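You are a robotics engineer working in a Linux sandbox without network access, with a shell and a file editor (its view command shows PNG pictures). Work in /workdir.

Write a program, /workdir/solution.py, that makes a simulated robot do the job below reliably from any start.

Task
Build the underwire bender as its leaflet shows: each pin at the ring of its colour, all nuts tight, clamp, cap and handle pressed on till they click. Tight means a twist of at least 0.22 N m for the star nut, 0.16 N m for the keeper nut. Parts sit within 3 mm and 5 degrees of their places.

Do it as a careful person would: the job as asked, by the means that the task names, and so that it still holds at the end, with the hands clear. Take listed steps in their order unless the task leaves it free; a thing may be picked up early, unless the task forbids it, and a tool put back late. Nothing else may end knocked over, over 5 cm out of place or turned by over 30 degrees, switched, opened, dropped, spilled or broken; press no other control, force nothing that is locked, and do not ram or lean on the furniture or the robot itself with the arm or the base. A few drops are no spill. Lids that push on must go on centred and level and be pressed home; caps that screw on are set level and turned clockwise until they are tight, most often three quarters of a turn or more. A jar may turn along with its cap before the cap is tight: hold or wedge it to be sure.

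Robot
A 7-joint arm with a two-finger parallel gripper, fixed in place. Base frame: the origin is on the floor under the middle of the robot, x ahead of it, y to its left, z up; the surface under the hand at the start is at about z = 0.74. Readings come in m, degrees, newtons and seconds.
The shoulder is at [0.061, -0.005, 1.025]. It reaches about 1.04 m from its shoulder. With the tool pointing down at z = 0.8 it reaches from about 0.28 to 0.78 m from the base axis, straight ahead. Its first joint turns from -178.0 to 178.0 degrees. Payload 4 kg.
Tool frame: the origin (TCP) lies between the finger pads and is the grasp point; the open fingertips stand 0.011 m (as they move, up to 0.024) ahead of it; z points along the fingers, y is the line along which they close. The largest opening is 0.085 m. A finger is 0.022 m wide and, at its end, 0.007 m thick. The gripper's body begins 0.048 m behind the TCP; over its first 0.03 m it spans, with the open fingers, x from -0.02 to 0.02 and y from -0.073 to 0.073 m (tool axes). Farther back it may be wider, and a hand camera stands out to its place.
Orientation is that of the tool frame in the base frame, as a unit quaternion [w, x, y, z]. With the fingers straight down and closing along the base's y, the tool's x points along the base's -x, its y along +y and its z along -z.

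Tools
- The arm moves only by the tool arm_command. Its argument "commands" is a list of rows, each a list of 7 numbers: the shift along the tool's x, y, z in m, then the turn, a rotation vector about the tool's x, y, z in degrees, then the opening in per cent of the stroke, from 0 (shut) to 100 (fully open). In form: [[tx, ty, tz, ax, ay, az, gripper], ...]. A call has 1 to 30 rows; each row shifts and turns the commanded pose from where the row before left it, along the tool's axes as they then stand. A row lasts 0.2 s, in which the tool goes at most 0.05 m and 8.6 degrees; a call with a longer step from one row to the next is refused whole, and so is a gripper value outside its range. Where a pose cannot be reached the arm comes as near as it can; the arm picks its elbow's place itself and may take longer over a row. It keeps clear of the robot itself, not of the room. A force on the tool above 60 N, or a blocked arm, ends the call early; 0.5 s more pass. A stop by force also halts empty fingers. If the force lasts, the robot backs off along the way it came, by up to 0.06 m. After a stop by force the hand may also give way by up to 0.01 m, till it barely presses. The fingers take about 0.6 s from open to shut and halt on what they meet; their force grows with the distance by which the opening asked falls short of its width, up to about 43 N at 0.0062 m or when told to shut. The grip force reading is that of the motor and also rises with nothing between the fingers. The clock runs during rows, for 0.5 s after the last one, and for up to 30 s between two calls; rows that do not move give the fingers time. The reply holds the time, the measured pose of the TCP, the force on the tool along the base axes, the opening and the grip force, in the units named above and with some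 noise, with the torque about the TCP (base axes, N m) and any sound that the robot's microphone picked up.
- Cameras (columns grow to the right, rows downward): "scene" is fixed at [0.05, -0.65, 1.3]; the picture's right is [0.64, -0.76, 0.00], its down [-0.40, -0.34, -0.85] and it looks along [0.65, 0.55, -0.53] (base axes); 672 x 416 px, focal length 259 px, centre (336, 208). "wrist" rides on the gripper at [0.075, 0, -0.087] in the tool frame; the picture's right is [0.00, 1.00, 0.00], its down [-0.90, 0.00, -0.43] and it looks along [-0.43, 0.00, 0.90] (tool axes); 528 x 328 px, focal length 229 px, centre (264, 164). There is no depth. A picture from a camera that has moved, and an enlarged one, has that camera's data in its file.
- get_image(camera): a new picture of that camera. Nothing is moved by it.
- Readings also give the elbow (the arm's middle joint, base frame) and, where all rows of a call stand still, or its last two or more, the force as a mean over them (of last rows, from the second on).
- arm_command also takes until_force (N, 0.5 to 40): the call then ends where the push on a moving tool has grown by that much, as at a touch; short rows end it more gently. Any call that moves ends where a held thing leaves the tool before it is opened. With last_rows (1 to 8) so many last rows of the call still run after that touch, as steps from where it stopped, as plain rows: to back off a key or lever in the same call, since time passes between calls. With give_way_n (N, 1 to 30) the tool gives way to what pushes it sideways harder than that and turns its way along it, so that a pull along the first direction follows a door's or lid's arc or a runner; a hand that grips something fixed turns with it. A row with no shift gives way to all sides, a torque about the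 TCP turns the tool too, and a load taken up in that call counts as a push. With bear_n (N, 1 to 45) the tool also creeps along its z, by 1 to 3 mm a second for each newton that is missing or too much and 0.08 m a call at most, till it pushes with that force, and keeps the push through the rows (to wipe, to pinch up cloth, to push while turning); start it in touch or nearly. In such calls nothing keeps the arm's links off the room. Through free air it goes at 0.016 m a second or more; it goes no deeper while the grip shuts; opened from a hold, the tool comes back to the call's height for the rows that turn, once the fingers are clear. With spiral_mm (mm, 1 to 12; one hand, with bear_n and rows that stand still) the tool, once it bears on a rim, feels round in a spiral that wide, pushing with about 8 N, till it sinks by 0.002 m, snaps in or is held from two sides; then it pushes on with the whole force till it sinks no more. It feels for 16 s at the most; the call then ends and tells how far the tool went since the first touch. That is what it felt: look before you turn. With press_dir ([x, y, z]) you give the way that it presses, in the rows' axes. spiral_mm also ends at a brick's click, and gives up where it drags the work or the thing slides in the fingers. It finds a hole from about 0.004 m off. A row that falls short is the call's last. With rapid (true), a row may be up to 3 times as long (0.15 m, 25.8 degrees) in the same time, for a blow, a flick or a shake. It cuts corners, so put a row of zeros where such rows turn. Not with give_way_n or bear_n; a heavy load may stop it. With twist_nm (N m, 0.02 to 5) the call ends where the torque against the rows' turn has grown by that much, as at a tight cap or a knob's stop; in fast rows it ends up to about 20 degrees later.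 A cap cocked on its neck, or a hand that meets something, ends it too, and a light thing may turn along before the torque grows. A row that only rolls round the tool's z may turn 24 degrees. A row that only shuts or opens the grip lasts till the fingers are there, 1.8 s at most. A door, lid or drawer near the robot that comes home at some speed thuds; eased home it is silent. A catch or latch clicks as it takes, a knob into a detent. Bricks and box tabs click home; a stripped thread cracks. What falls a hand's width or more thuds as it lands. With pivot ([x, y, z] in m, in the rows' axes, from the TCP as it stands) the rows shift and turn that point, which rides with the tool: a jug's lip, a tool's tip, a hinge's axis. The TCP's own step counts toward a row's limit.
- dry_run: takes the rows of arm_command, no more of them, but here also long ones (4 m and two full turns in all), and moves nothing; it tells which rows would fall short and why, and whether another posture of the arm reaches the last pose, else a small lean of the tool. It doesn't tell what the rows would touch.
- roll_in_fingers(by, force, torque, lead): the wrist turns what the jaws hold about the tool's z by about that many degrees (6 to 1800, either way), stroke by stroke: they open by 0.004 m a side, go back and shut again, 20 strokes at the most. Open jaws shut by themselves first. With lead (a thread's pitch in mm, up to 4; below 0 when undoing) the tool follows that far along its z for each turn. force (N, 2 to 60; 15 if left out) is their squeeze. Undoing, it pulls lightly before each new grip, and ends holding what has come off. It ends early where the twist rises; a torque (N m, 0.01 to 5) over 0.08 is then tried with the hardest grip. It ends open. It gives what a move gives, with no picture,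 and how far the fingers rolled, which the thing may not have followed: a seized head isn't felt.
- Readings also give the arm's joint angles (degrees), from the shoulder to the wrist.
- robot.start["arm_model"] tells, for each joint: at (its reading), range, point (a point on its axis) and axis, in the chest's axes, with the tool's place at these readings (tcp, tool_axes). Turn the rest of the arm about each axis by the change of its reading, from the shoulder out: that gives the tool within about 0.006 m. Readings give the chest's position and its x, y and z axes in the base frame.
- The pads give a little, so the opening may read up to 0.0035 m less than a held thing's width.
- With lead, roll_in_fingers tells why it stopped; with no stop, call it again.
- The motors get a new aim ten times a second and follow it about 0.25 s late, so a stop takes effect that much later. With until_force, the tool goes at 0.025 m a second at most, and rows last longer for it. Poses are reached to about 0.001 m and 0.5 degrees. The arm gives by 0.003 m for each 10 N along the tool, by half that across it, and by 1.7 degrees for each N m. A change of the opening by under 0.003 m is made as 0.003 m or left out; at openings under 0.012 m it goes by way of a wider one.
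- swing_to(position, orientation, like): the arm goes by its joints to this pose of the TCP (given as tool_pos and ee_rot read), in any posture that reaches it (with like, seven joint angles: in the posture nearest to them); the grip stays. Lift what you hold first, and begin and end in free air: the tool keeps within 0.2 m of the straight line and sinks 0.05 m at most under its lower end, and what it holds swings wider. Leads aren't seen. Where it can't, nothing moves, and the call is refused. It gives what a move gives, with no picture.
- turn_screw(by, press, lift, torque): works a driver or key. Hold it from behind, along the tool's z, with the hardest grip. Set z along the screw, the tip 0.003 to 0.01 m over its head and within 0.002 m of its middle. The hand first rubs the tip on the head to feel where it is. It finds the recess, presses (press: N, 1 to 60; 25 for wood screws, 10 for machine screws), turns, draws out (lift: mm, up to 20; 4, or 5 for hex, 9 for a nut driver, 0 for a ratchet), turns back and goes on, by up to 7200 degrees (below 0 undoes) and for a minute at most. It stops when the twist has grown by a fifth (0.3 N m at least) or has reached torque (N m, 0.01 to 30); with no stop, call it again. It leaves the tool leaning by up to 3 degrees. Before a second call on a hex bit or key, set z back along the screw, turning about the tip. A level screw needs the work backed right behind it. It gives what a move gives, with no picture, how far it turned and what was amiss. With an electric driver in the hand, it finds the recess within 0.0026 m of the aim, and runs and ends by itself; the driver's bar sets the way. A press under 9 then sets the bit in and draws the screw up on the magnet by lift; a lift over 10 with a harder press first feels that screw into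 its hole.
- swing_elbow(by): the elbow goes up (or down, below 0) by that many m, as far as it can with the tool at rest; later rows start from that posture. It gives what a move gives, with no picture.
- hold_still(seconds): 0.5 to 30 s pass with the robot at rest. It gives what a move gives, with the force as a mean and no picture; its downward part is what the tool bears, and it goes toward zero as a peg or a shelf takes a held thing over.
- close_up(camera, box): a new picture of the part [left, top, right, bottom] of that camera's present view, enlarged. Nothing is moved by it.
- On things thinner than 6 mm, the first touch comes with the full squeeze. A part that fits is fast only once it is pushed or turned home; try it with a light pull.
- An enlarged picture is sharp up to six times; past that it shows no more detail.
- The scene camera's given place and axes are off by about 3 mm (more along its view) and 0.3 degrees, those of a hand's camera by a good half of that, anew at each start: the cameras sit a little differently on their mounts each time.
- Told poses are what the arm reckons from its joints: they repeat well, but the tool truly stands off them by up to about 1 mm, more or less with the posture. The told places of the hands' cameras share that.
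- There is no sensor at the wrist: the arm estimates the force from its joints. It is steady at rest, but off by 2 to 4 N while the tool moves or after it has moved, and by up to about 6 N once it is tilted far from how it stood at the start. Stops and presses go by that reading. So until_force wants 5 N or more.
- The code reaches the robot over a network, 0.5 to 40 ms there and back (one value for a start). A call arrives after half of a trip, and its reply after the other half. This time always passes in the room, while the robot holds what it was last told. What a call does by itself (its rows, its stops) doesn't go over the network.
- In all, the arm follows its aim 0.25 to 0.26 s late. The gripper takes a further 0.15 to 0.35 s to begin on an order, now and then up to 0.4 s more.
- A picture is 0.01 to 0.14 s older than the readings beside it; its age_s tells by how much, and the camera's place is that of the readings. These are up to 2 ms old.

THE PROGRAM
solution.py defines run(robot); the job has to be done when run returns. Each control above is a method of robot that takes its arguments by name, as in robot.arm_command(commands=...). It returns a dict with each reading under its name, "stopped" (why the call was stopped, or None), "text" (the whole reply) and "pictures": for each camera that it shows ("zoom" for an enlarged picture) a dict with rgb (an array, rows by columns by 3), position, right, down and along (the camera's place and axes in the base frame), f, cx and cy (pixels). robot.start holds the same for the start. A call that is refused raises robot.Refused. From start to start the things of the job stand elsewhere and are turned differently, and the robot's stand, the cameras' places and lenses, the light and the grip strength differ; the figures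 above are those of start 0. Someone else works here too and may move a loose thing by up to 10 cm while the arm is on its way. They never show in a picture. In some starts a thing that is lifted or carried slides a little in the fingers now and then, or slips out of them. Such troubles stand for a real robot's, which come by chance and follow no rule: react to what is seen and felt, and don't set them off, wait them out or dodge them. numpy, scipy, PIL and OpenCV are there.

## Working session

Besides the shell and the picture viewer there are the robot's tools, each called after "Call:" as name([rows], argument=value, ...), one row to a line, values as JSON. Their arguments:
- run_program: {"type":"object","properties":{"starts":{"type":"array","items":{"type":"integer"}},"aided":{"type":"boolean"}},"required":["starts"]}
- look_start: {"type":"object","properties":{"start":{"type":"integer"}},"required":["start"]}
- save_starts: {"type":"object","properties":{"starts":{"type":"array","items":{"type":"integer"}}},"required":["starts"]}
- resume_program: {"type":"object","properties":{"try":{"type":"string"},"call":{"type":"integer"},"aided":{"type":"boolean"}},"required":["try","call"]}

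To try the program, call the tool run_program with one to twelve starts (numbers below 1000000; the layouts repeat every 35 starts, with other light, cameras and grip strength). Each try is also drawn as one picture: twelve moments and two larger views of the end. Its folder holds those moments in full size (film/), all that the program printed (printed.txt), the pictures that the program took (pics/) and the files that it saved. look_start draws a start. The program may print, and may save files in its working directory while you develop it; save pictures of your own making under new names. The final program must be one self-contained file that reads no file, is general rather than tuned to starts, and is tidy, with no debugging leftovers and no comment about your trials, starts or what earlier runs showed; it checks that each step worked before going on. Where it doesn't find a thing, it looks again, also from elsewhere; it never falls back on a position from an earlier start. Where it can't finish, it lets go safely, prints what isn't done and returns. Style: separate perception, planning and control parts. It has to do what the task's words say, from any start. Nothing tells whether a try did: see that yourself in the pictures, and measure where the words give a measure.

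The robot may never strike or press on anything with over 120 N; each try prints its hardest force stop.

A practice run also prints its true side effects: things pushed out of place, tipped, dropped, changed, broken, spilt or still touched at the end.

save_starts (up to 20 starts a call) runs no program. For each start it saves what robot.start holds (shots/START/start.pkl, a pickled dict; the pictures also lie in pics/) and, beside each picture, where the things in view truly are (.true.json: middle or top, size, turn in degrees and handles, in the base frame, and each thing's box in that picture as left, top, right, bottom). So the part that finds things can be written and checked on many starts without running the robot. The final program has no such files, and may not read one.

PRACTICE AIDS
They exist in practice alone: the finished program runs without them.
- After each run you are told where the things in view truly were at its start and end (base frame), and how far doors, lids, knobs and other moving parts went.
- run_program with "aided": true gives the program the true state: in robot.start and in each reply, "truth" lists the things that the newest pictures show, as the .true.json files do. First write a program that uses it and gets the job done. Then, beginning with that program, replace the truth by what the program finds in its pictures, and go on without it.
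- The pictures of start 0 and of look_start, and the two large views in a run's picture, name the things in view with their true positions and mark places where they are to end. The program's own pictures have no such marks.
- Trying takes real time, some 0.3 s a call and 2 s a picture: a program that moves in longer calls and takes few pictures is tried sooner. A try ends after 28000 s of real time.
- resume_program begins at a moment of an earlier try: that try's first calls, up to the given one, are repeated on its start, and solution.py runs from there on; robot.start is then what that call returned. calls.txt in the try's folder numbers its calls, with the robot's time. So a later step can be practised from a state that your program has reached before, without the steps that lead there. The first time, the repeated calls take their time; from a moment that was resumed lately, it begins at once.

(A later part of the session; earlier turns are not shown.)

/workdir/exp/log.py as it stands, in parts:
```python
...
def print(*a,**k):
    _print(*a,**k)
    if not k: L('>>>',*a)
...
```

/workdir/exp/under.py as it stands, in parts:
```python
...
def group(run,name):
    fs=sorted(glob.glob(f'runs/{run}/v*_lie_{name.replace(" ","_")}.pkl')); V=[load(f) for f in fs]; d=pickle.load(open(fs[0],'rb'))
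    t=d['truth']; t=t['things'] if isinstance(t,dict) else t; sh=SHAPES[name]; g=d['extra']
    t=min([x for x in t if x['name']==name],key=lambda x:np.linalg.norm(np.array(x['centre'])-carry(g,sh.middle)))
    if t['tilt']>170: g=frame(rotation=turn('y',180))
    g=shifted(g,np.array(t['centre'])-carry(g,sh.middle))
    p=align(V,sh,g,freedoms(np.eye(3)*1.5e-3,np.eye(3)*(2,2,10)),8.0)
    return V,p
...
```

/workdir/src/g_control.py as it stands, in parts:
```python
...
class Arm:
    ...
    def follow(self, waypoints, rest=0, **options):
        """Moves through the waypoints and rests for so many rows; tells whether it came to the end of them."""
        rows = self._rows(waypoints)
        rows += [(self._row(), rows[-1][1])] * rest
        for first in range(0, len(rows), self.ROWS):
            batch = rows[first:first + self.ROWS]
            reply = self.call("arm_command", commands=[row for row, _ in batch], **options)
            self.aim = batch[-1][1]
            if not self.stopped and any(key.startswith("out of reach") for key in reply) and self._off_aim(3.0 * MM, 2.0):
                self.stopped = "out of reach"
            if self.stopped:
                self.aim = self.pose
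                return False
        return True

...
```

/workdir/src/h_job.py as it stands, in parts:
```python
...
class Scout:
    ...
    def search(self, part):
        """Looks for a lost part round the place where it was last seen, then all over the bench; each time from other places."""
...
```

View /workdir/runs/036_start194/film.png

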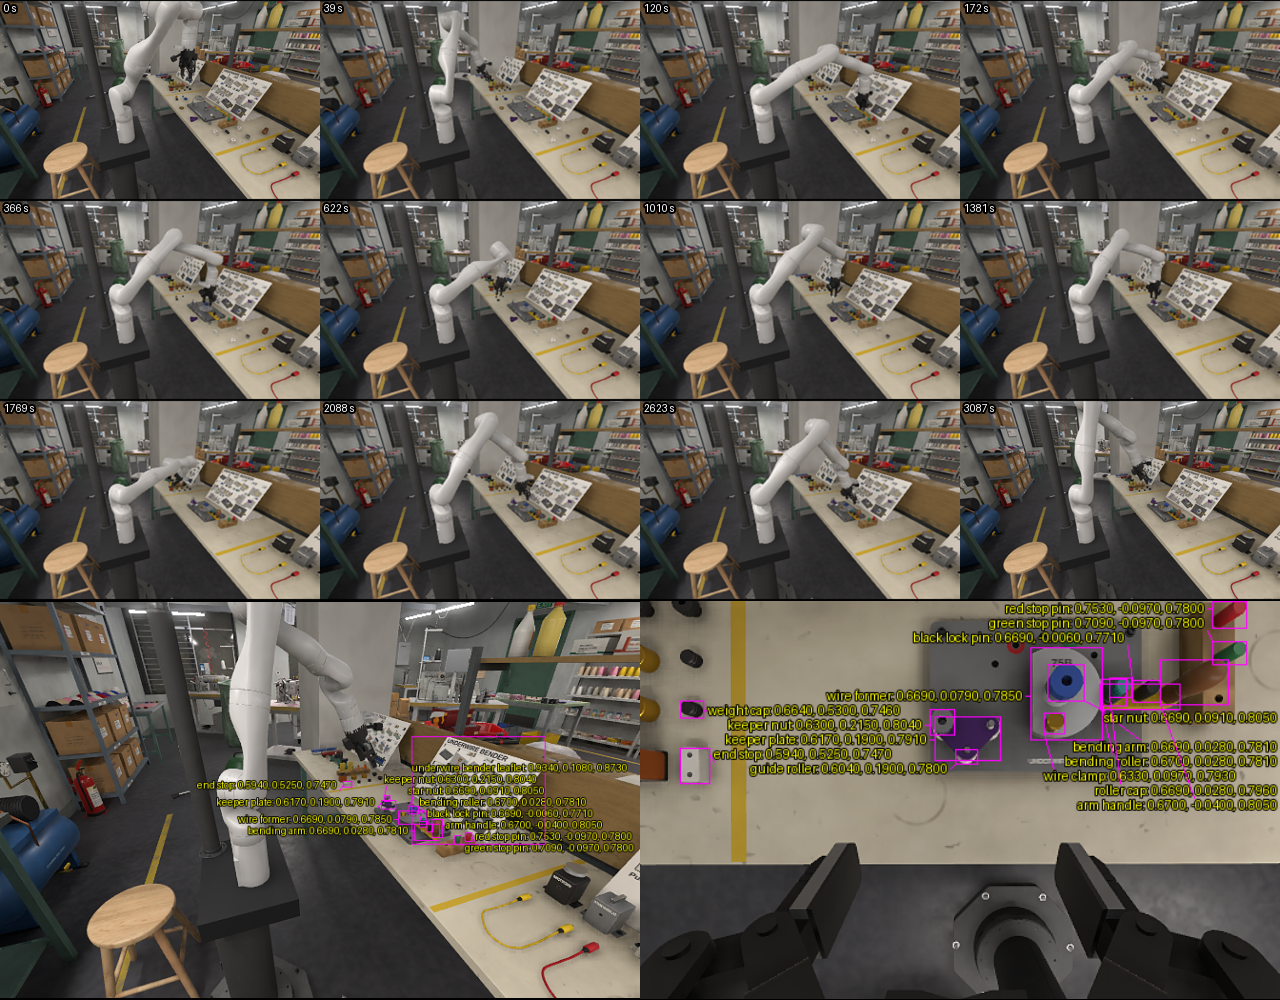

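```bash
cd /workdir; for x in "190 365 388" "194 522 545" "198 358 382"; do set -- $x; awk -v a=$2 -v b=$3 '$1>=a && $1<=b' runs/036_start$1/calls.txt | tr '\n' ';' | sed 's/arm_command/a/g'; echo; done; python3 - <<'EOF'
import glob,re
from PIL import Image
W=Image.new('RGB',(528*4,328*3))
for r,(s,c) in enumerate(((190,375),(194,533),(198,369))):
    calls=[l.split() for l in open(f'runs/036_start{s}/calls.txt') if l[0].isdigit()]
    shots=[int(l[0]) for l in calls if l[3] in('close_up','get_image')]
    files=sorted([f for f in glob.glob(f'runs/036_start{s}/pics/*.png') if '000_' not in f[-14:] or '1000' in f],key=lambda f:int(re.search(r'/(\d+)_',f.split('pics')[1]).group(1)))
    k=sum(x<c for x in shots); print(len(shots),len(files),files[k-3:k+1])
    for j,f in enumerate(files[k-3:k+1]): W.paste(Image.open(f).resize((528,328)),(528*j,328*r))
W.save('v.png')
EOF
```

```text
365 771.4 s a;366 773.7 s a;367 774.9 s a;368 775.8 s a;369 782.6 s a;370 782.7 s close_up;371 782.8 s get_image;372 784.2 s a;373 785.4 s a;374 786.5 s a;375 808.2 s roll_in_fingers;376 810.2 s roll_in_fingers;377 812.2 s roll_in_fingers;378 814.3 s roll_in_fingers;379 816.3 s roll_in_fingers;380 818.3 s roll_in_fingers;381 820.4 s roll_in_fingers;382 822.4 s roll_in_fingers;383 823.7 s a;384 824.5 s a;385 825.2 s a;386 825.2 s close_up;387 829.4 s a;388 829.4 s close_up;
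522 1248.6 s a;523 1249.7 s a;524 1250.6 s a;525 1257.4 s a;526 1257.4 s close_up;527 1257.5 s get_image;528 1259.0 s a;529 1260.1 s a;530 1261.2 s a;531 1262.3 s a;532 1263.4 s a;533 1285.7 s roll_in_fingers;534 1287.7 s roll_in_fingers;535 1289.7 s roll_in_fingers;536 1291.7 s roll_in_fingers;537 1293.7 s roll_in_fingers;538 1295.7 s roll_in_fingers;539 1297.7 s roll_in_fingers;540 1299.7 s roll_in_fingers;541 1301.0 s a;542 1301.8 s a;543 1302.5 s a;544 1302.5 s close_up;545 1305.8 s a;
358 737.3 s a;359 738.6 s a;360 739.7 s a;361 744.9 s a;362 744.9 s close_up;363 745.0 s get_image;364 746.4 s a;365 747.5 s a;366 748.6 s a;367 749.8 s a;368 750.7 s a;369 772.9 s roll_in_fingers;370 774.9 s roll_in_fingers;371 776.9 s roll_in_fingers;372 778.9 s roll_in_fingers;373 780.9 s roll_in_fingers;374 782.9 s roll_in_fingers;375 784.9 s roll_in_fingers;376 786.9 s roll_in_fingers;377 788.0 s a;378 788.7 s a;379 789.6 s a;380 789.6 s close_up;381 793.7 s a;382 793.7 s close_up;
106 106 ['runs/036_start190/pics/403_zoom.png', 'runs/036_start190/pics/409_zoom.png', 'runs/036_start190/pics/410_wrist.png', 'runs/036_start190/pics/426_zoom.png']
309 309 ['runs/036_start194/pics/564_zoom.png', 'runs/036_start194/pics/570_zoom.png', 'runs/036_start194/pics/571_wrist.png', 'runs/036_start194/pics/588_zoom.png']
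124 124 ['runs/036_start198/pics/392_zoom.png', 'runs/036_start198/pics/398_zoom.png', 'runs/036_start198/pics/399_wrist.png', 'runs/036_start198/pics/417_zoom.png']
```

View /workdir/v.png

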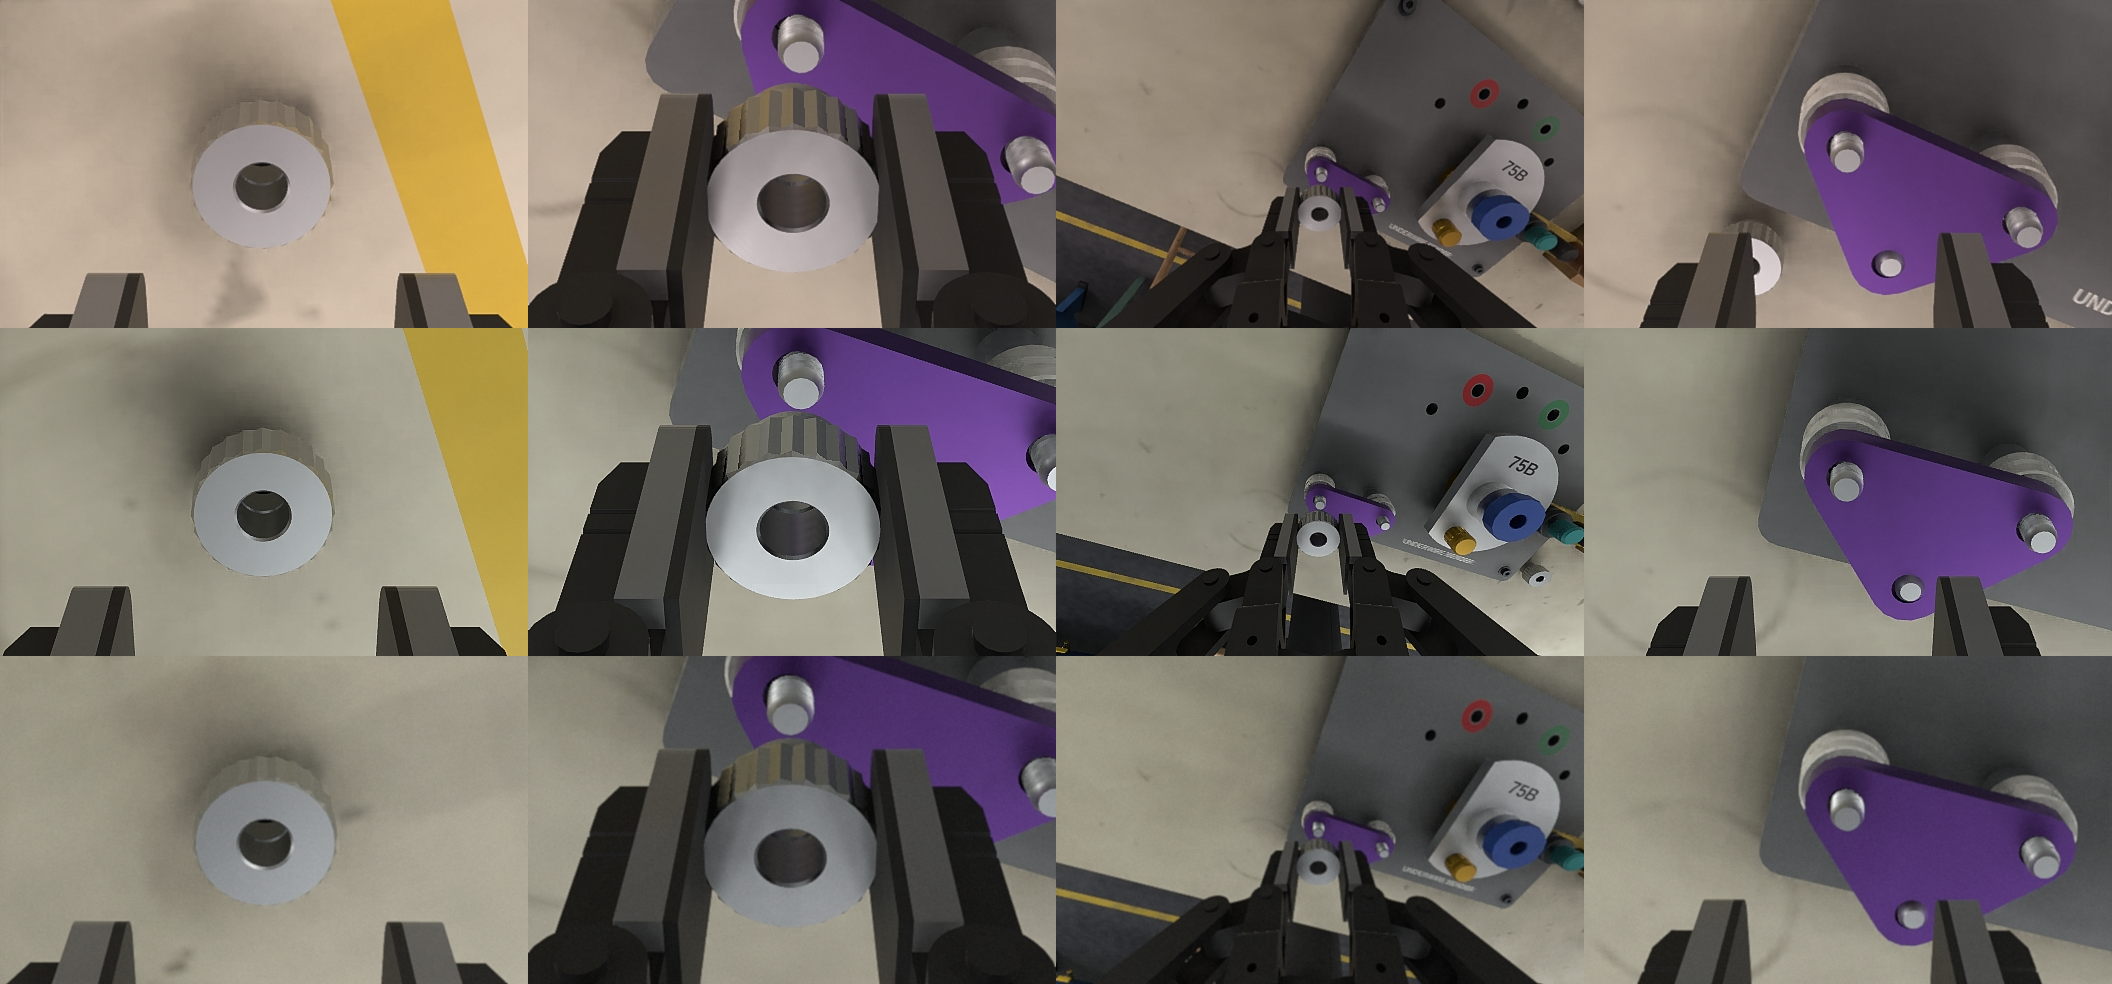

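```bash
cd /workdir; grep -n -E "keeper nut|star nut" src/b_kit.py; grep -n -B2 -A12 "^class Step" src/b_kit.py; for f in runs/02[5-9]_*/log.txt runs/03*_*/log.txt; do awk -v f=${f:5:13} '/STEP/{st=$0; sub(/.*STEP /,"",st)} st~/nut/ && /lowered/{l=$0; sub(/.*lowered /,"",l); print f, st, l} st~/nut/ && /stayed/{print f,"   NOT STAYED"}' $f; done | grep -E "keeper|NOT" | cut -c1-110
```

```text
57:    "star nut": Shape(Turned([(8.4, 0.0), (9.0, 0.6), (9.0, 8.0)], [(5.3, 0.0), (5.3, 8.0)]),
68:    "keeper nut": Shape(Turned([(7.4, 0.0), (8.0, 0.6), (8.0, 8.0)], [(4.9, 0.0), (4.3, 0.6), (4.3, 8.0)],
89:    "keeper plate": (0.73, 0.15, 0.124, -0.25), "star nut": (0.72, 0.14, -0.118, -0.345),
94:    "guide roller": (1.1, 0.18, -0.015, -0.046), "keeper nut": (0.92, 0.25, -0.02, -0.056),
97:MIRRORING = {"keeper nut": 0.3, "thrust washer": 0.1, "wire clamp": 0.1}
99:TIPPED_LEANS = {"keeper nut": (64.0,), "star nut": (45.0,)}     # stepped parts may also rest on two rims
102:LOOK_ALIKES = ("bending roller", "guide roller", "keeper nut")
120:    "star nut": [Pinch((0, 0, 13), 33.0, 6.5)],
128:    "keeper nut": [Pinch((0, 0, 13), 23.5, 7.0)],
151:    Step("star nut", (0, 0, 40), 10, "screw", twist=0.22, lead=1.5),
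158:    *[Step("keeper nut", (*stud, 39), 8, "screw", twist=0.16, lead=1.25) for stud in STUDS[:2]],
132-
133-@dataclass(frozen=True)
134:class Step:
135-    """One part put in its place; lengths in mm."""
136-    name: str
137-    seat: tuple             # where the part's origin goes, in the frame of its carrier
138-    entry: float            # how far above the seat it first meets its peg or hole
139-    fit: str = "loose"      # or "press" or "screw"
140-    carrier: str = None     # the part that bears the seat; None for the base plate
141-    through: str = None     # a part whose hole it passes on its way to the seat
142-    twist: float = 0.0      # N m, the least that counts as tight
143-    lead: float = 0.0       # of the thread
144-
145-
146-STEPS = [
025_start36/l 13 keeper nut True [-0.71 -0.07  6.29] j [25. 46.  4. 78. -3. 56.  0.]
025_start37/l 13 keeper nut True [-0.76 -0.4   6.53] j [ 23.  59. -16.  51.  14.  71. -15.]
025_start37/l 14 keeper nut True [ 0.02 -0.26  7.03] j [23. 54. -5. 60.  5. 66.  3.]
025_start39/l 13 keeper nut True [-0.28  0.01  6.65] j [ 27.  52.  -8.  66.   8.  63. -16.]
025_start39/l 14 keeper nut True [0.22 0.01 6.66] j [26. 48. -3. 73.  3. 59.  1.]
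025_start42/l 13 keeper nut True [-0.51 -0.05  6.92] j [32. 46. -3. 77.  2. 56. -6.]
025_start42/l 14 keeper nut True [-0.11 -0.22  6.96] j [26. 44. -6. 84.  6. 53. -4.]
025_start47/l 13 keeper nut True [-0.03 -0.47  7.46] j [-26.  39.  16.  95. -14.  49.   9.]
025_start47/l 14 keeper nut True [-0.02 -0.27  7.57] j [-36.  38.   9.  96.  -8.  47.   9.]
025_start51/l 13 keeper nut True [-1.   -0.45  7.48] j [17. 39. -4. 93.  3. 48. -2.]
025_start54/l 13 keeper nut True [-1.26 -0.52  7.02] j [19. 52. -4. 65.  3. 63. -3.]
025_start54/l 14 keeper nut True [-0.6   0.19  6.49] j [ 17.  50.   1.  70.  -1.  60. -15.]
029_start70/l 13 keeper nut True [ 0.02 -0.26  7.65] j [33. 46. -1. 78.  1. 56. -5.]
029_start70/l 14 keeper nut True [0.29 0.46 7.84] j [26. 43. -5. 84.  4. 53. -3.]
029_start71/l 13 keeper nut True [-0.33 -0.28  9.65] j [24. 46.  3. 79. -3. 56.  0.]
029_start71/l 14 keeper nut True [0.3  0.21 8.25] j [13. 44. -7. 82.  6. 54.  8.]
029_start77/l 13 keeper nut True [-0.6   0.09  6.78] j [40. 47. 11. 77. -9. 57.  3.]
029_start86/l 13 keeper nut True [-0.16 -0.32  7.29] j [ 34.  40.  23.  94. -20.  50.  17.]
029_start86/l 14 keeper nut True [0.5  0.28 8.4 ] j [ 14.  37.   0.  96.   0.  47. -14.]
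030_start100/ 13 keeper nut True [-0.4  -0.1   7.49] j [34. 39.  3. 94. -2. 48. -0.]
030_start100/ 14 keeper nut True [0.54 0.06 7.87] j [30. 36.  4. 99. -3. 44. 14.]
030_start101/ 13 keeper nut True [ 0.01 -0.14  6.95] j [ 38.  44.  16.  84. -14.  54.   1.]
030_start101/ 14 keeper nut True [-0.13 -0.19  7.87] j [21. 41. -6. 89.  5. 50.  2.]
030_start102/ 13 keeper nut True [-0.19  0.3   7.72] j [27. 41.  4. 89. -3. 51. -2.]
030_start102/ 14 keeper nut True [-0.18 -0.43  8.04] j [15. 39. -6. 93.  5. 48.  6.]
030_start103/ 13 keeper nut True [0.08 0.15 7.3 ] j [26. 54.  2. 60. -2. 66. -3.]
030_start103/ 14 keeper nut True [0.15 0.03 7.91] j [18. 52. -6. 65.  5. 63.  6.]
030_start104/ 13 keeper nut True [-0.06 -0.12  7.82] j [ 27.  47. -13.  77.  11.  57. -12.]
030_start104/ 14 keeper nut True [-1.2  -0.78  8.6 ] j [26. 43. -6. 84.  6. 53. -4.]
030_start95/l 13 keeper nut True [0.02 0.12 7.97] j [ 51.  40.  38. 100. -31.  51.  20.]
030_start95/l 14 keeper nut True [0.45 0.53 6.57] j [ 21.  34.  -1. 103.   1.  43.   8.]
030_start96/l 13 keeper nut True [-0.07  0.11  7.68] j [23. 44. 10. 82. -8. 55.  9.]
030_start96/l 14 keeper nut True [-0.29 -0.2   7.68] j [  9.  43.  -5.  85.   4.  52. -16.]
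030_start97/l 13 keeper nut True [-0.26 -0.06  7.57] j [23. 54. -5. 60.  5. 66. -8.]
030_start97/l 14 keeper nut True [0.   0.03 7.76] j [17. 52. -7. 65.  6. 63.  6.]
030_start98/l 13 keeper nut True [-0.12  0.58  7.57] j [30. 36.  4. 99. -4. 45. -3.]
030_start98/l 14 keeper nut True [-0.34  0.46  7.66] j [ 18.  35.  -5. 103.   4.  43.   5.]
030_start99/l 13 keeper nut True [0.01 0.01 7.89] j [18. 39. -2. 93.  2. 48. -1.]
030_start99/l 14 keeper nut True [-0.12  0.15  7.8 ] j [ 14.  38.   2.  96.  -2.  47. -12.]
031_start110/ 13 keeper nut True [ 0.14 -0.11  7.9 ] j [ 40.  39.  12.  94. -10.  48.   6.]
031_start110/ 14 keeper nut True [ 0.01 -0.19  8.01] j [ 49.  39.  33. 100. -27.  49.  27.]
031_start111/ 13 keeper nut True [-0.16 -0.12  6.88] j [ 28.  52.  -6.  66.   5.  62. -14.]
031_start111/ 14 keeper nut True [ 0.13 -0.13  8.17] j [ 37.  49.  20.  73. -18.  61.  15.]
031_start113/ 13 keeper nut True [0.39 0.01 8.43] j [22. 46.  0. 78. -0. 56. -2.]
031_start114/ 13 keeper nut True [-0.3   0.08  7.62] j [29. 36.  4. 99. -3. 45. -4.]
031_start114/ 14 keeper nut True [-0.23 -0.16  7.58] j [ -9.  45. -49. 102.  42.  53. -28.]
031_start115/ 13 keeper nut True [-0.11 -0.22  7.89] j [29. 54. 10. 61. -9. 66.  0.]
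031_start115/ 14 keeper nut True [ 0.46 -0.06  8.14] j [ 33.  53.  26.  66. -23.  65.  23.]
031_start118/ 13 keeper nut True [-0.18 -0.23  7.36] j [ 13.  43. -32.  93.  27.  52. -25.]
031_start118/ 14 keeper nut True [0.11 0.21 7.6 ] j [34. 36. 10. 99. -8. 45. 10.]
031_start120/ 13 keeper nut True [-0.14  0.12  7.82] j [42. 42. 10. 87. -8. 52. -0.]
031_start120/ 14 keeper nut True [ 0.06 -0.13  8.53] j [  6.  48. -45.  92.  39.  56. -34.]
031_start124/ 13 keeper nut True [-0.07  0.56  7.87] j [24. 52.  8. 66. -7. 63.  4.]
031_start124/ 14 keeper nut True [-0.09  0.09  7.68] j [ 25.  50.  19.  70. -16.  62.  -5.]
035_start141/ 13 keeper nut True [0.46 0.66 7.64] j [ 29.  46.  13.  78. -11.  57.   5.]
035_start141/ 14 keeper nut True [0.14 0.09 8.04] j [14. 44. -7. 82.  6. 54.  7.]
```

```bash
cd /workdir; sed -n '/STEP 13/,/STEP 14/p' runs/035_start141/log.txt | cut -c1-420; for s in 190 194 198; do for d in runs/036_start$s; do ls $d | tr '\n' ' '; done; echo; done; grep -c "stayed" runs/0[23]*/printed.txt | grep -v ":0"; grep "stayed" runs/0[23]*/printed.txt
```

```text
1143.3 c474 STEP 13 keeper nut
1145.2 c475  choose keeper nut [379.6 -27.9  -7. ] direct cost 0.0 [-30.  -0.  -0.] [20. -0. -0.] pinch 23.5
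1150.5 c477   inspect 112 0.59/10 [ 0.14 -0.07  0.29] 0.5 deg at [379.6 -27.9  -7. ] true []
1154.2 c479    down left -0.6  F [-2.2 -0.7  2.7]
1155.3 c480   grasped w 22.8 j [-18.  57.  23.  70. -22.  57.  13.]
1164.5 c484   hold 113 0.70 [0.05 0.15 0.04] [ 0.03 -0.23  0.  ] w 22.8
1164.5 c485   seat 114 [ 0.02 -0.08 -0.11] entry [0. 0. 0.]
1170.7 c490    down left 8.6 touch F [-1.2  0.   2.8]
1170.7 c490   lowered True [0.46 0.66 7.64] j [ 29.  46.  13.  78. -11.  57.   5.]
1232.1 c491     ! roll_in_fingers   {'fingers rolled': 910.0, 'strokes': 6} j [  45.   52.   44.   78.  -37.   65. -167.] w 34.8 z 830.0 F [-0.5 -0.4  1.9]
1302.8 c492     ! roll_in_fingers   {'fingers rolled': 900.0, 'strokes': 6} j [  44.   52.   42.   80.  -37.   63. -167.] w 34.8 z 827.5 F [-1.3  0.5  2. ]
1340.8 c493     ! roll_in_fingers  the twist at the wrist rose to the torque asked for {'fingers rolled': 296.0, 'strokes': 4} j [ 31.  47.  17.  79. -16.  57. -79.] w 34.5 z 827.3 F [-0.5 -1.3  3.5]
1357.9 c508   wring True idle [ 0.06  0.04 -0.08] [0.51]
1357.9 c508   tighten True [-0.74  0.06  2.64]
1362.2 c512   on peg 115 True 0.62 0.62 0.24 0.25 [-0.16  0.08  0.66] yaw 0.0 true []
1362.2 c512 STEP 14 keeper nut
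calls.txt film film.png pics printed.txt solution.py 
calls.txt film film.png pics printed.txt solution.py 
calls.txt film film.png pics printed.txt solution.py 
runs/034_start151/printed.txt:1
runs/036_start188/printed.txt:1
runs/036_start190/printed.txt:1
runs/036_start194/printed.txt:1
runs/036_start198/printed.txt:1
runs/034_start151/printed.txt:bending arm: it has not stayed on; trying again
runs/036_start188/printed.txt:bending arm: it has not stayed on; trying again
runs/036_start190/printed.txt:keeper nut: it has not stayed on; trying again
runs/036_start194/printed.txt:keeper nut: it has not stayed on; trying again
runs/036_start198/printed.txt:keeper nut: it has not stayed on; trying again
```

```bash
cd /workdir; ls -t exp/*.py | head -30 | tr '\n' ' '; grep -l "robot.start" exp/*.py; cat build.py; sed -n 40,130p src/b_kit.py; ls -la --time-style=full-iso runs/036_start*/printed.txt runs/035_start*/printed.txt runs/034_start*/printed.txt | awk '{print $7,$9}' | cut -c1-8,19-
```

```text
exp/r141.py exp/mv.py exp/plan.py exp/e1.py exp/n25.py exp/v1.py exp/v0.py exp/refall.py exp/unused.py exp/t9.py exp/resume.py exp/log.py exp/mkresume.py exp/mc.py exp/chaos.py exp/exall.py exp/o1.py exp/refind.py exp/ex1.py exp/inv.py exp/p25.py exp/inv2.py exp/flip.py exp/under.py exp/tumble.py exp/plan2.py exp/stats.py exp/nutfit.py exp/ov3.py exp/mem.py exp/base0.py
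exp/mkresume.py
exp/patch.py
exp/phys.py
exp/resume.py
exp/survey1.py
exp/survey2.py
import glob,sys
text=''.join(open(f).read() for f in sorted(glob.glob('/workdir/src/[a-z]_*.py')))
for extra in sys.argv[1:]: text+='\n\n'+open(extra).read()
open('/workdir/solution.py','w').write(text)
compile(text,'solution.py','exec'); print(len(text.splitlines()),'lines')
ROLLER = Shape(Turned([(11.4, 0.0), (12.0, 0.6), (12.0, 13.4), (11.4, 14.0)], [(5.1, 0.0), (4.3, 0.8), (4.3, 13.2), (5.1, 14.0)],
                      rims=[(11.4, 0.0), (12.0, 7.0), (11.4, 14.0), (5.1, 0.0), (4.3, 0.8), (4.3, 13.2), (5.1, 14.0)]))
STOP_PIN = Shape(Turned([(3.5, 0.0), (3.5, 11.0)]),
                 Turned([(8.0, 11.0), (8.0, 33.8), (6.8, 35.0)], rims=[(8.0, 11.0), (6.8, 35.0)]))
SHAPES = {
    "base plate": PLATE,
    "thrust washer": Shape(Turned([(18.4, 0.0), (19.0, 0.6), (19.0, 7.4), (18.4, 8.0)],
                                  [(11.1, 0.0), (10.3, 0.8), (10.3, 7.2), (11.1, 8.0)])),
    "bending arm": Shape(
        Slab(closed(arc(0.0, 0.0, 19.0, 43.2, 316.8), arc(131.5, 0.0, 13.0, -90.0, 90.0, 12)), 0.0, 9.0,
             [arc(0.0, 0.0, 10.3), arc(*LOCK_HOLE, 4.2)]),
        peg(4.0, 9.0, 33.5, ROLLER_PEG), peg(5.0, 9.0, 31.0, HANDLE_PEG)),
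    "black lock pin": Shape(Turned([(2.9, 0.0), (3.9, 1.2), (3.9, 29.0)], rims=[(2.9, 0.0)]),
                            Turned([(8.0, 29.0), (8.0, 51.8), (6.8, 53.0)], rims=[(8.0, 29.0), (6.8, 53.0)])),
    "wire former": Shape(
        Slab(closed(arc(0.0, 0.0, 50.0, -122.0, 122.0, 64)), 0.0, 10.0, [SQUARE_HOLE]),
        Slab(arc(0.0, 0.0, 16.0), 10.0, 22.0, [SQUARE_HOLE]), peg(3.0, 10.0, 21.0, CLAMP_PEG)),
    "star nut": Shape(Turned([(8.4, 0.0), (9.0, 0.6), (9.0, 8.0)], [(5.3, 0.0), (5.3, 8.0)]),
                      Turned([(16.3, 8.0), (16.3, 18.0)], [(5.3, 8.0), (5.3, 18.0)])),
    "bending roller": ROLLER,
    "wire clamp": Shape(Turned([(8.8, 0.0), (9.0, 9.8), (9.0, 14.4), (7.5, 16.0)], [(3.7, 0.0), (3.0, 0.7), (3.0, 11.0)],
                               rims=[(8.8, 0.0), (9.0, 9.8), (9.0, 14.4), (7.5, 16.0), (3.7, 0.0), (3.0, 0.7)])),
    "arm handle": Shape(Turned([(10.8, 0.0), (10.8, 21.0), (12.4, 32.0), (12.9, 48.0), (10.9, 58.0), (5.2, 62.0)],
                               rims=[(10.8, 0.0), (10.8, 21.0)])),
    "roller cap": Shape(Turned([(7.4, 0.0), (8.0, 0.6), (8.0, 11.5), (6.5, 13.0)], [(4.9, 0.0), (4.1, 0.8), (4.1, 9.0)],
                               rims=[(7.4, 0.0), (8.0, 9.0), (6.5, 13.0), (4.1, 0.8)])),
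    "guide roller": ROLLER,
    "keeper plate": Shape(Slab(rounded_hull(KEEPER_HOLES, 10.0), 0.0, 8.0, [arc(*hole, 4.3) for hole in KEEPER_HOLES])),
    "keeper nut": Shape(Turned([(7.4, 0.0), (8.0, 0.6), (8.0, 8.0)], [(4.9, 0.0), (4.3, 0.6), (4.3, 8.0)],
                               rims=[(7.4, 0.0), (8.0, 8.0), (4.7, 0.0)]),
                        Turned([(11.7, 8.0), (11.7, 17.3), (11.4, 18.0)], [(4.3, 8.0), (4.3, 17.5), (4.7, 18.0)],
                               rims=[(11.7, 8.0), (11.4, 18.0), (4.7, 18.0)])),
    "red stop pin": STOP_PIN,
    "green stop pin": STOP_PIN,
    "pin rack": Shape(Slab(rectangle(-18.0, 18.0, -65.0, 65.0), 0.0, 34.0, marks=[arc(0.0, y, 3.9) for y in (-44, 0, 44)])),
    "leaflet": Shape(block(-210.0, 210.0, 0.0, 300.0, -7.0, 0.0)),
}
# Lettering and drawings: points on them and a radius round each, in mm.
PRINT = {"base plate": (np.mgrid[-22:59:2, -72:-71, 0:1].reshape(3, -1).T, 4.0),
         "wire former": (np.mgrid[-3:16:2, 32:33, 10:11].reshape(3, -1).T, 6.0),
         "leaflet": (np.mgrid[-205:206:5, 5:200:5, 0:1].reshape(3, -1).T, 5.0)}
LEAFLET_LEAN = 30.0
RACK_HEIGHT, SHANK_LENGTH = 34.0 * MM, 11.0 * MM
LEDGES = (8.0 * MM, PLATE_THICKNESS, 24.0 * MM, RACK_HEIGHT, 45.0 * MM, 56.0 * MM)    # where a fallen part may rest

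# Colours against that of the bench: lightness, how far it may vary, redness, yellowness.
TINTS = {
    "leaflet": (1.0, 0.4, -0.017, -0.047), "pin rack": (0.76, 0.15, 0.067, 0.118),
    "bending arm": (0.82, 0.15, 0.053, 0.34), "wire former": (0.88, 0.14, -0.022, -0.057),
    "keeper plate": (0.73, 0.15, 0.124, -0.25), "star nut": (0.72, 0.14, -0.118, -0.345),
    "thrust washer": (0.72, 0.16, 0.079, 0.3), "roller cap": (0.75, 0.14, -0.265, -0.18),
    "red stop pin": (0.68, 0.14, 0.42, 0.16), "green stop pin": (0.68, 0.14, -0.235, -0.01),
    "arm handle": (0.66, 0.14, 0.112, 0.12), "wire clamp": (0.72, 0.16, 0.079, 0.3),
    "black lock pin": (0.55, 0.12, -0.008, -0.025), "bending roller": (0.61, 0.11, -0.026, -0.063),
    "guide roller": (1.1, 0.18, -0.015, -0.046), "keeper nut": (0.92, 0.25, -0.02, -0.056),
}
TAPE_TINT = (0.9, 0.15, 0.051, 0.29)
MIRRORING = {"keeper nut": 0.3, "thrust washer": 0.1, "wire clamp": 0.1}
REVERSIBLE = ("thrust washer", "bending roller", "guide roller", "keeper plate")
TIPPED_LEANS = {"keeper nut": (64.0,), "star nut": (45.0,)}     # stepped parts may also rest on two rims
STOP_PINS = ("red stop pin", "green stop pin")
PINS = ("black lock pin", *STOP_PINS)
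LOOK_ALIKES = ("bending roller", "guide roller", "keeper nut")


@dataclass(frozen=True)
class Pinch:
    """Two opposite faces of a part; lengths in mm."""
    point: tuple            # midway between them
    width: float
    depth: float            # how far the fingertips pass that point while the part stands upright
    across: tuple = None    # the line of closing; None on a round body
    cost: float = 0.0


PINCHES = {
    "thrust washer": [Pinch((0, 0, 4), 38.0, 2.5)],
    "bending arm": [Pinch((56, 0, 4.5), 26.0, 3.0, (0, 1, 0)), Pinch((*ROLLER_PEG, 20), 8.0, 9.5, cost=12.0)],
    "black lock pin": [Pinch((0, 0, 42), 16.0, 8.0), Pinch((0, 0, 48), 16.0, 4.0, cost=5.0)],
    "wire former": [Pinch((0, 0, 16), 32.0, 4.5)],
    "star nut": [Pinch((0, 0, 13), 33.0, 6.5)],
    "bending roller": [Pinch((0, 0, 7), 24.0, 5.0)],
    "wire clamp": [Pinch((0, 0, 8), 18.0, 4.5)],
    "arm handle": [Pinch((0, 0, 39), 25.5, 13.0)],
    "roller cap": [Pinch((0, 0, 6.5), 16.0, 3.5)],
    "guide roller": [Pinch((0, 0, 7), 24.0, 5.0)],
    "keeper plate": [Pinch((0, -13, 4), 46.0, 2.5, (0, 1, 0)),
                     *[Pinch((side * 12.0, -12.5, 4), 56.0, 2.5, (side * 0.721, 0.693, 0), cost=6.0) for side in (-1, 1)]],
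    "keeper nut": [Pinch((0, 0, 13), 23.5, 7.0)],
    **{name: [Pinch((0, 0, 25), 16.0, 9.0), Pinch((0, 0, 30), 16.0, 4.0, cost=5.0)] for name in STOP_PINS},
}
15:44:58 runs/034_start140/printed.txt
14:46:44 runs/034_start141/printed.txt
15:44:16 runs/034_start142/printed.txt
15:47:02 runs/034_start143/printed.txt
15:43:54 runs/034_start144/printed.txt
15:43:08 runs/034_start147/printed.txt
15:53:22 runs/034_start151/printed.txt
15:41:47 runs/034_start152/printed.txt
15:39:03 runs/034_start154/printed.txt
15:51:45 runs/034_start156/printed.txt
15:48:05 runs/034_start157/printed.txt
15:42:31 runs/034_start158/printed.txt
18:10:02 runs/035_start141/printed.txt
19:24:31 runs/036_start180/printed.txt
19:26:34 runs/036_start181/printed.txt
19:26:57 runs/036_start183/printed.txt
19:31:08 runs/036_start184/printed.txt
19:34:46 runs/036_start185/printed.txt
19:38:37 runs/036_start188/printed.txt
19:33:54 runs/036_start190/printed.txt
21:26:08 runs/036_start194/printed.txt
19:44:32 runs/036_start195/printed.txt
19:27:16 runs/036_start196/printed.txt
19:28:15 runs/036_start197/printed.txt
19:46:22 runs/036_start198/printed.txt
```

```bash
cd /workdir; sed -n 1,110p src/c_vision.py; grep -n -A32 "^def calibrate" src/c_vision.py; sed -n 20,40p src/b_kit.py
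```

```text
# ======================================================================== perception

class View:
    """A picture with the pose of its camera (x right, y down, z along the view)."""

    def __init__(self, picture, tool, mount, opening):
        axes = np.column_stack([picture["right"], picture["down"], picture["along"]])
        self.tool = frame(tool[:3, 3], Rotation.from_matrix(axes).as_matrix() @ MOUNT[:3, :3].T)
        self.pose, self.opening = self.tool @ mount, opening
        self.f, self.centre = picture["f"], np.array([picture["cx"], picture["cy"]]) - 0.5
        self.rgb = np.asarray(picture["rgb"], np.float32)
        self.size = np.array(self.rgb.shape[1::-1])
        self.smooth = cv2.GaussianBlur(self.rgb, (0, 0), 0.7)
        self.novelty = np.ones(self.rgb.shape[:2], np.float32)      # 0 where an edge is accounted for
        self.relief = np.zeros(self.rgb.shape[:2], np.float32)      # how high over the bench a known thing shows
        self.screens = [(Shape(*[block(*box) for box in finger_boxes(opening) + BODY_BOXES[:1]]), self.tool)]

    @property
    def eye(self):
        return self.pose[:3, 3]

    def project(self, points, pose=None):
        local = carry(inverse(self.pose if pose is None else pose), points)
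        return self.centre + self.f * local[..., :2] / np.maximum(local[..., 2:], 1e-3)

    def rays(self, pixels):
        pixels = np.asarray(pixels, float)
        local = np.concatenate([(pixels - self.centre) / self.f, np.ones_like(pixels[..., :1])], -1)
        return local @ self.pose[:3, :3].T

    def on_level(self, pixels, z):
        rays = self.rays(pixels)
        return self.eye + rays * ((z - self.eye[2]) / rays[..., 2:])

    def pixel_size(self, point):
        return max((point - self.eye) @ self.pose[:3, 2], 0.02) / self.f

    def shows(self, points, border=3.0):
        """Which points lie in the picture and are not behind a known screen such as a finger."""
        pixels = self.project(points)
        shown = ((pixels > border) & (pixels < self.size - 1 - border)).all(-1)
        for shape, pose in self.screens:
            back = inverse(pose)
            shown[shown] = ~shape.blocks(carry(back, points[shown]), carry(back, self.eye))
        return shown

    def heights(self, points, floor, spacing):
        """For each pixel the height over a floor of the topmost of some points, so far apart, that it shows."""
        pixels = np.round(self.project(points)).astype(int)
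        shown = ((pixels >= 0) & (pixels < self.size)).all(1)
        image = np.zeros(self.size[::-1], np.float32)
        np.maximum.at(image, (pixels[shown, 1], pixels[shown, 0]), points[shown, 2] - floor)
        width = int(min(spacing / self.pixel_size(points.mean(0)), 40.0)) + 2
        return cv2.morphologyEx(image, cv2.MORPH_CLOSE, np.ones((width, width), np.uint8))

    @cached_property
    def clear(self):
        """1 where the picture shows the room, 0 where it shows the hand."""
        mask = np.ones(self.size[::-1], np.float32)
        for box in finger_boxes(self.opening) + BODY_BOXES[:1]:
            corners = np.array(list(itertools.product(box[:2], box[2:4], box[4:]))) * MM
            pixels = np.clip(self.project(carry(self.tool, corners)), -8000, 8000).astype(np.int32)
            cv2.fillConvexPoly(mask, cv2.convexHull(pixels), 0.0)
        mask[[0, -1]] = mask[:, [0, -1]] = 0.0
        return cv2.erode(mask, np.ones((7, 7), np.uint8))

    @cached_property
    def trust(self):
        """How much each pixel tells about the bench: most where it looks straight down."""
        rows, columns = np.indices(self.clear.shape, np.float32)
        steepness = -unit(self.rays(np.dstack([columns, rows])))[..., 2]
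        return (self.clear * np.clip(steepness - 0.55, 0.0, 1.0) ** 2).astype(np.float32)


def grain_of(tone):
    """Edge direction at each pixel as cosine and sine of twice its angle, scaled by its clearness."""
    gx = cv2.Sobel(tone, cv2.CV_32F, 1, 0, scale=0.125)
    gy = cv2.Sobel(tone, cv2.CV_32F, 0, 1, scale=0.125)
    total = np.ones((1, 3), np.float32)
    xx, yy, xy = (cv2.transform(product, total) for product in (gx * gx, gy * gy, gx * gy))
    return np.dstack([xx - yy, 2.0 * xy]) / (xx + yy + 0.15)[..., None]


def sample(image, pixels):
    """Interpolated values of an image at an array of pixel positions."""
    pixels = np.asarray(pixels, np.float32)
    count, width = pixels.size // 2, 1024
    grid = np.zeros(((count // width + 1) * width, 2), np.float32)
    grid[:count] = pixels.reshape(-1, 2)
    values = cv2.remap(image, grid.reshape(-1, width, 2), None, cv2.INTER_LINEAR, borderMode=cv2.BORDER_REPLICATE)
    return values.reshape(len(grid), -1)[:count].reshape(pixels.shape[:-1] + image.shape[2:])


def visible_edges(view, shape, pose, spacing=4.0):
    """Edge points and tangents of a shape, in its own frame, that a view shows."""
    step = spacing * view.pixel_size(carry(pose, shape.middle))
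    points, tangents = shape.edges(carry(inverse(pose), view.eye), step)
    shown = view.shows(carry(pose, points))
    return points[shown], tangents[shown]


def image_normals(view, points, tangents):
    pixels = view.project(points)
    ahead = unit(view.project(points + 0.1 * MM * tangents) - pixels)
    return pixels, np.stack([-ahead[..., 1], ahead[..., 0]], -1)


def edge_peaks(view, pixels, normals, reach):
    """Offsets (px) and strengths (0 to 1) of the picture's edges along each normal."""
297:def calibrate(views, plate):
298-    """Fits the plate's pose and the camera's place on the hand to pictures from many sides."""
299-    mount, moved = MOUNT, np.zeros(12)
300-    spread = np.array([3 * MM] * 3 + [1e-9, 1e-9, 0.02] + [3 * MM] * 3 + [0.004] * 3)
301-    for width in (5.0, 3.0, 2.0, 1.5, 1.2, 1.2):
302-        matches = []
303-        for view in views:
304-            view.pose = view.tool @ mount
305-            points, tangents = visible_edges(view, PLATE, plate, 3.0)
306-            if len(points) > 20:
307-                points, axes = carry(plate, points), view.tool[:3, :3]
308-                pixels, normals = image_normals(view, points, tangents @ plate[:3, :3].T)
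309-                of_plate = motion_jacobian(view, points, normals, plate[:3, 3])
310-                of_camera = -motion_jacobian(view, points, normals, view.eye)
311-                matches.append((np.hstack([of_plate, of_camera[:, :3] @ axes, of_camera[:, 3:] @ axes]),
312-                                *edge_peaks(view, pixels, normals, 2.5 * width + 1.0)))
313-        step = settle(matches, spread, moved, np.geomspace(width, max(width / 1.5, 0.8), 6))
314-        plate, mount, moved = nudged(plate, step[:6], plate[:3, 3]), nudged(mount, step[6:], mount[:3, 3]), moved + step
315-    for view in views:
316-        view.pose = view.tool @ mount
317-    return plate, mount


# The base plate's frame: origin on its top at the centre post, x toward the lock hole, y toward the leaflet.
PLATE_THICKNESS = 16.0 * MM
STOP_HOLES = [(78.0 * np.cos(a), 78.0 * np.sin(a)) for a in np.radians([45.0, 70.0, 95.0, 120.0, 145.0])]
LOCK_HOLE = (97.0, 0.0)
STUDS = [(-124.0, -39.0), (-74.0, -39.0), (-99.0, -65.0)]
ROLLER_PEG, HANDLE_PEG, CLAMP_PEG = (63.0, 0.0), (131.0, 0.0), (-6.0, -36.0)
RING_RADIUS = 11.0
SQUARE_HOLE = rectangle(-6.8, 6.8, -6.8, 6.8)
KEEPER_HOLES = [(25.0, 0.0), (-25.0, 0.0), (0.0, -26.0)]

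PLATE = Shape(
    Slab(rounded_hull([(104, 88), (-134, 88), (-134, -76), (104, -76)], 8.0), -16.0, 0.0,
         marks=[arc(*hole, 3.9) for hole in (*STOP_HOLES, LOCK_HOLE)] + [arc(*LOCK_HOLE, RING_RADIUS)]),
    Turned([(7.7, 0.0), (7.7, 8.0)], at=(72.3, 0.0)),
    Turned([(9.7, 0.0), (9.7, 18.0)]), block(-6.5, 6.5, -6.5, 6.5, 18.0, 36.6), peg(5.0, 36.6, 50.0),
    *[Turned([(8.0, 0.0), (8.0, 17.0)], at=stud) for stud in STUDS],
    *[peg(4.0, 17.0, top, stud) for stud, top in zip(STUDS, (47.0, 47.0, 41.0))])

ROLLER = Shape(Turned([(11.4, 0.0), (12.0, 0.6), (12.0, 13.4), (11.4, 14.0)], [(5.1, 0.0), (4.3, 0.8), (4.3, 13.2), (5.1, 14.0)],
```

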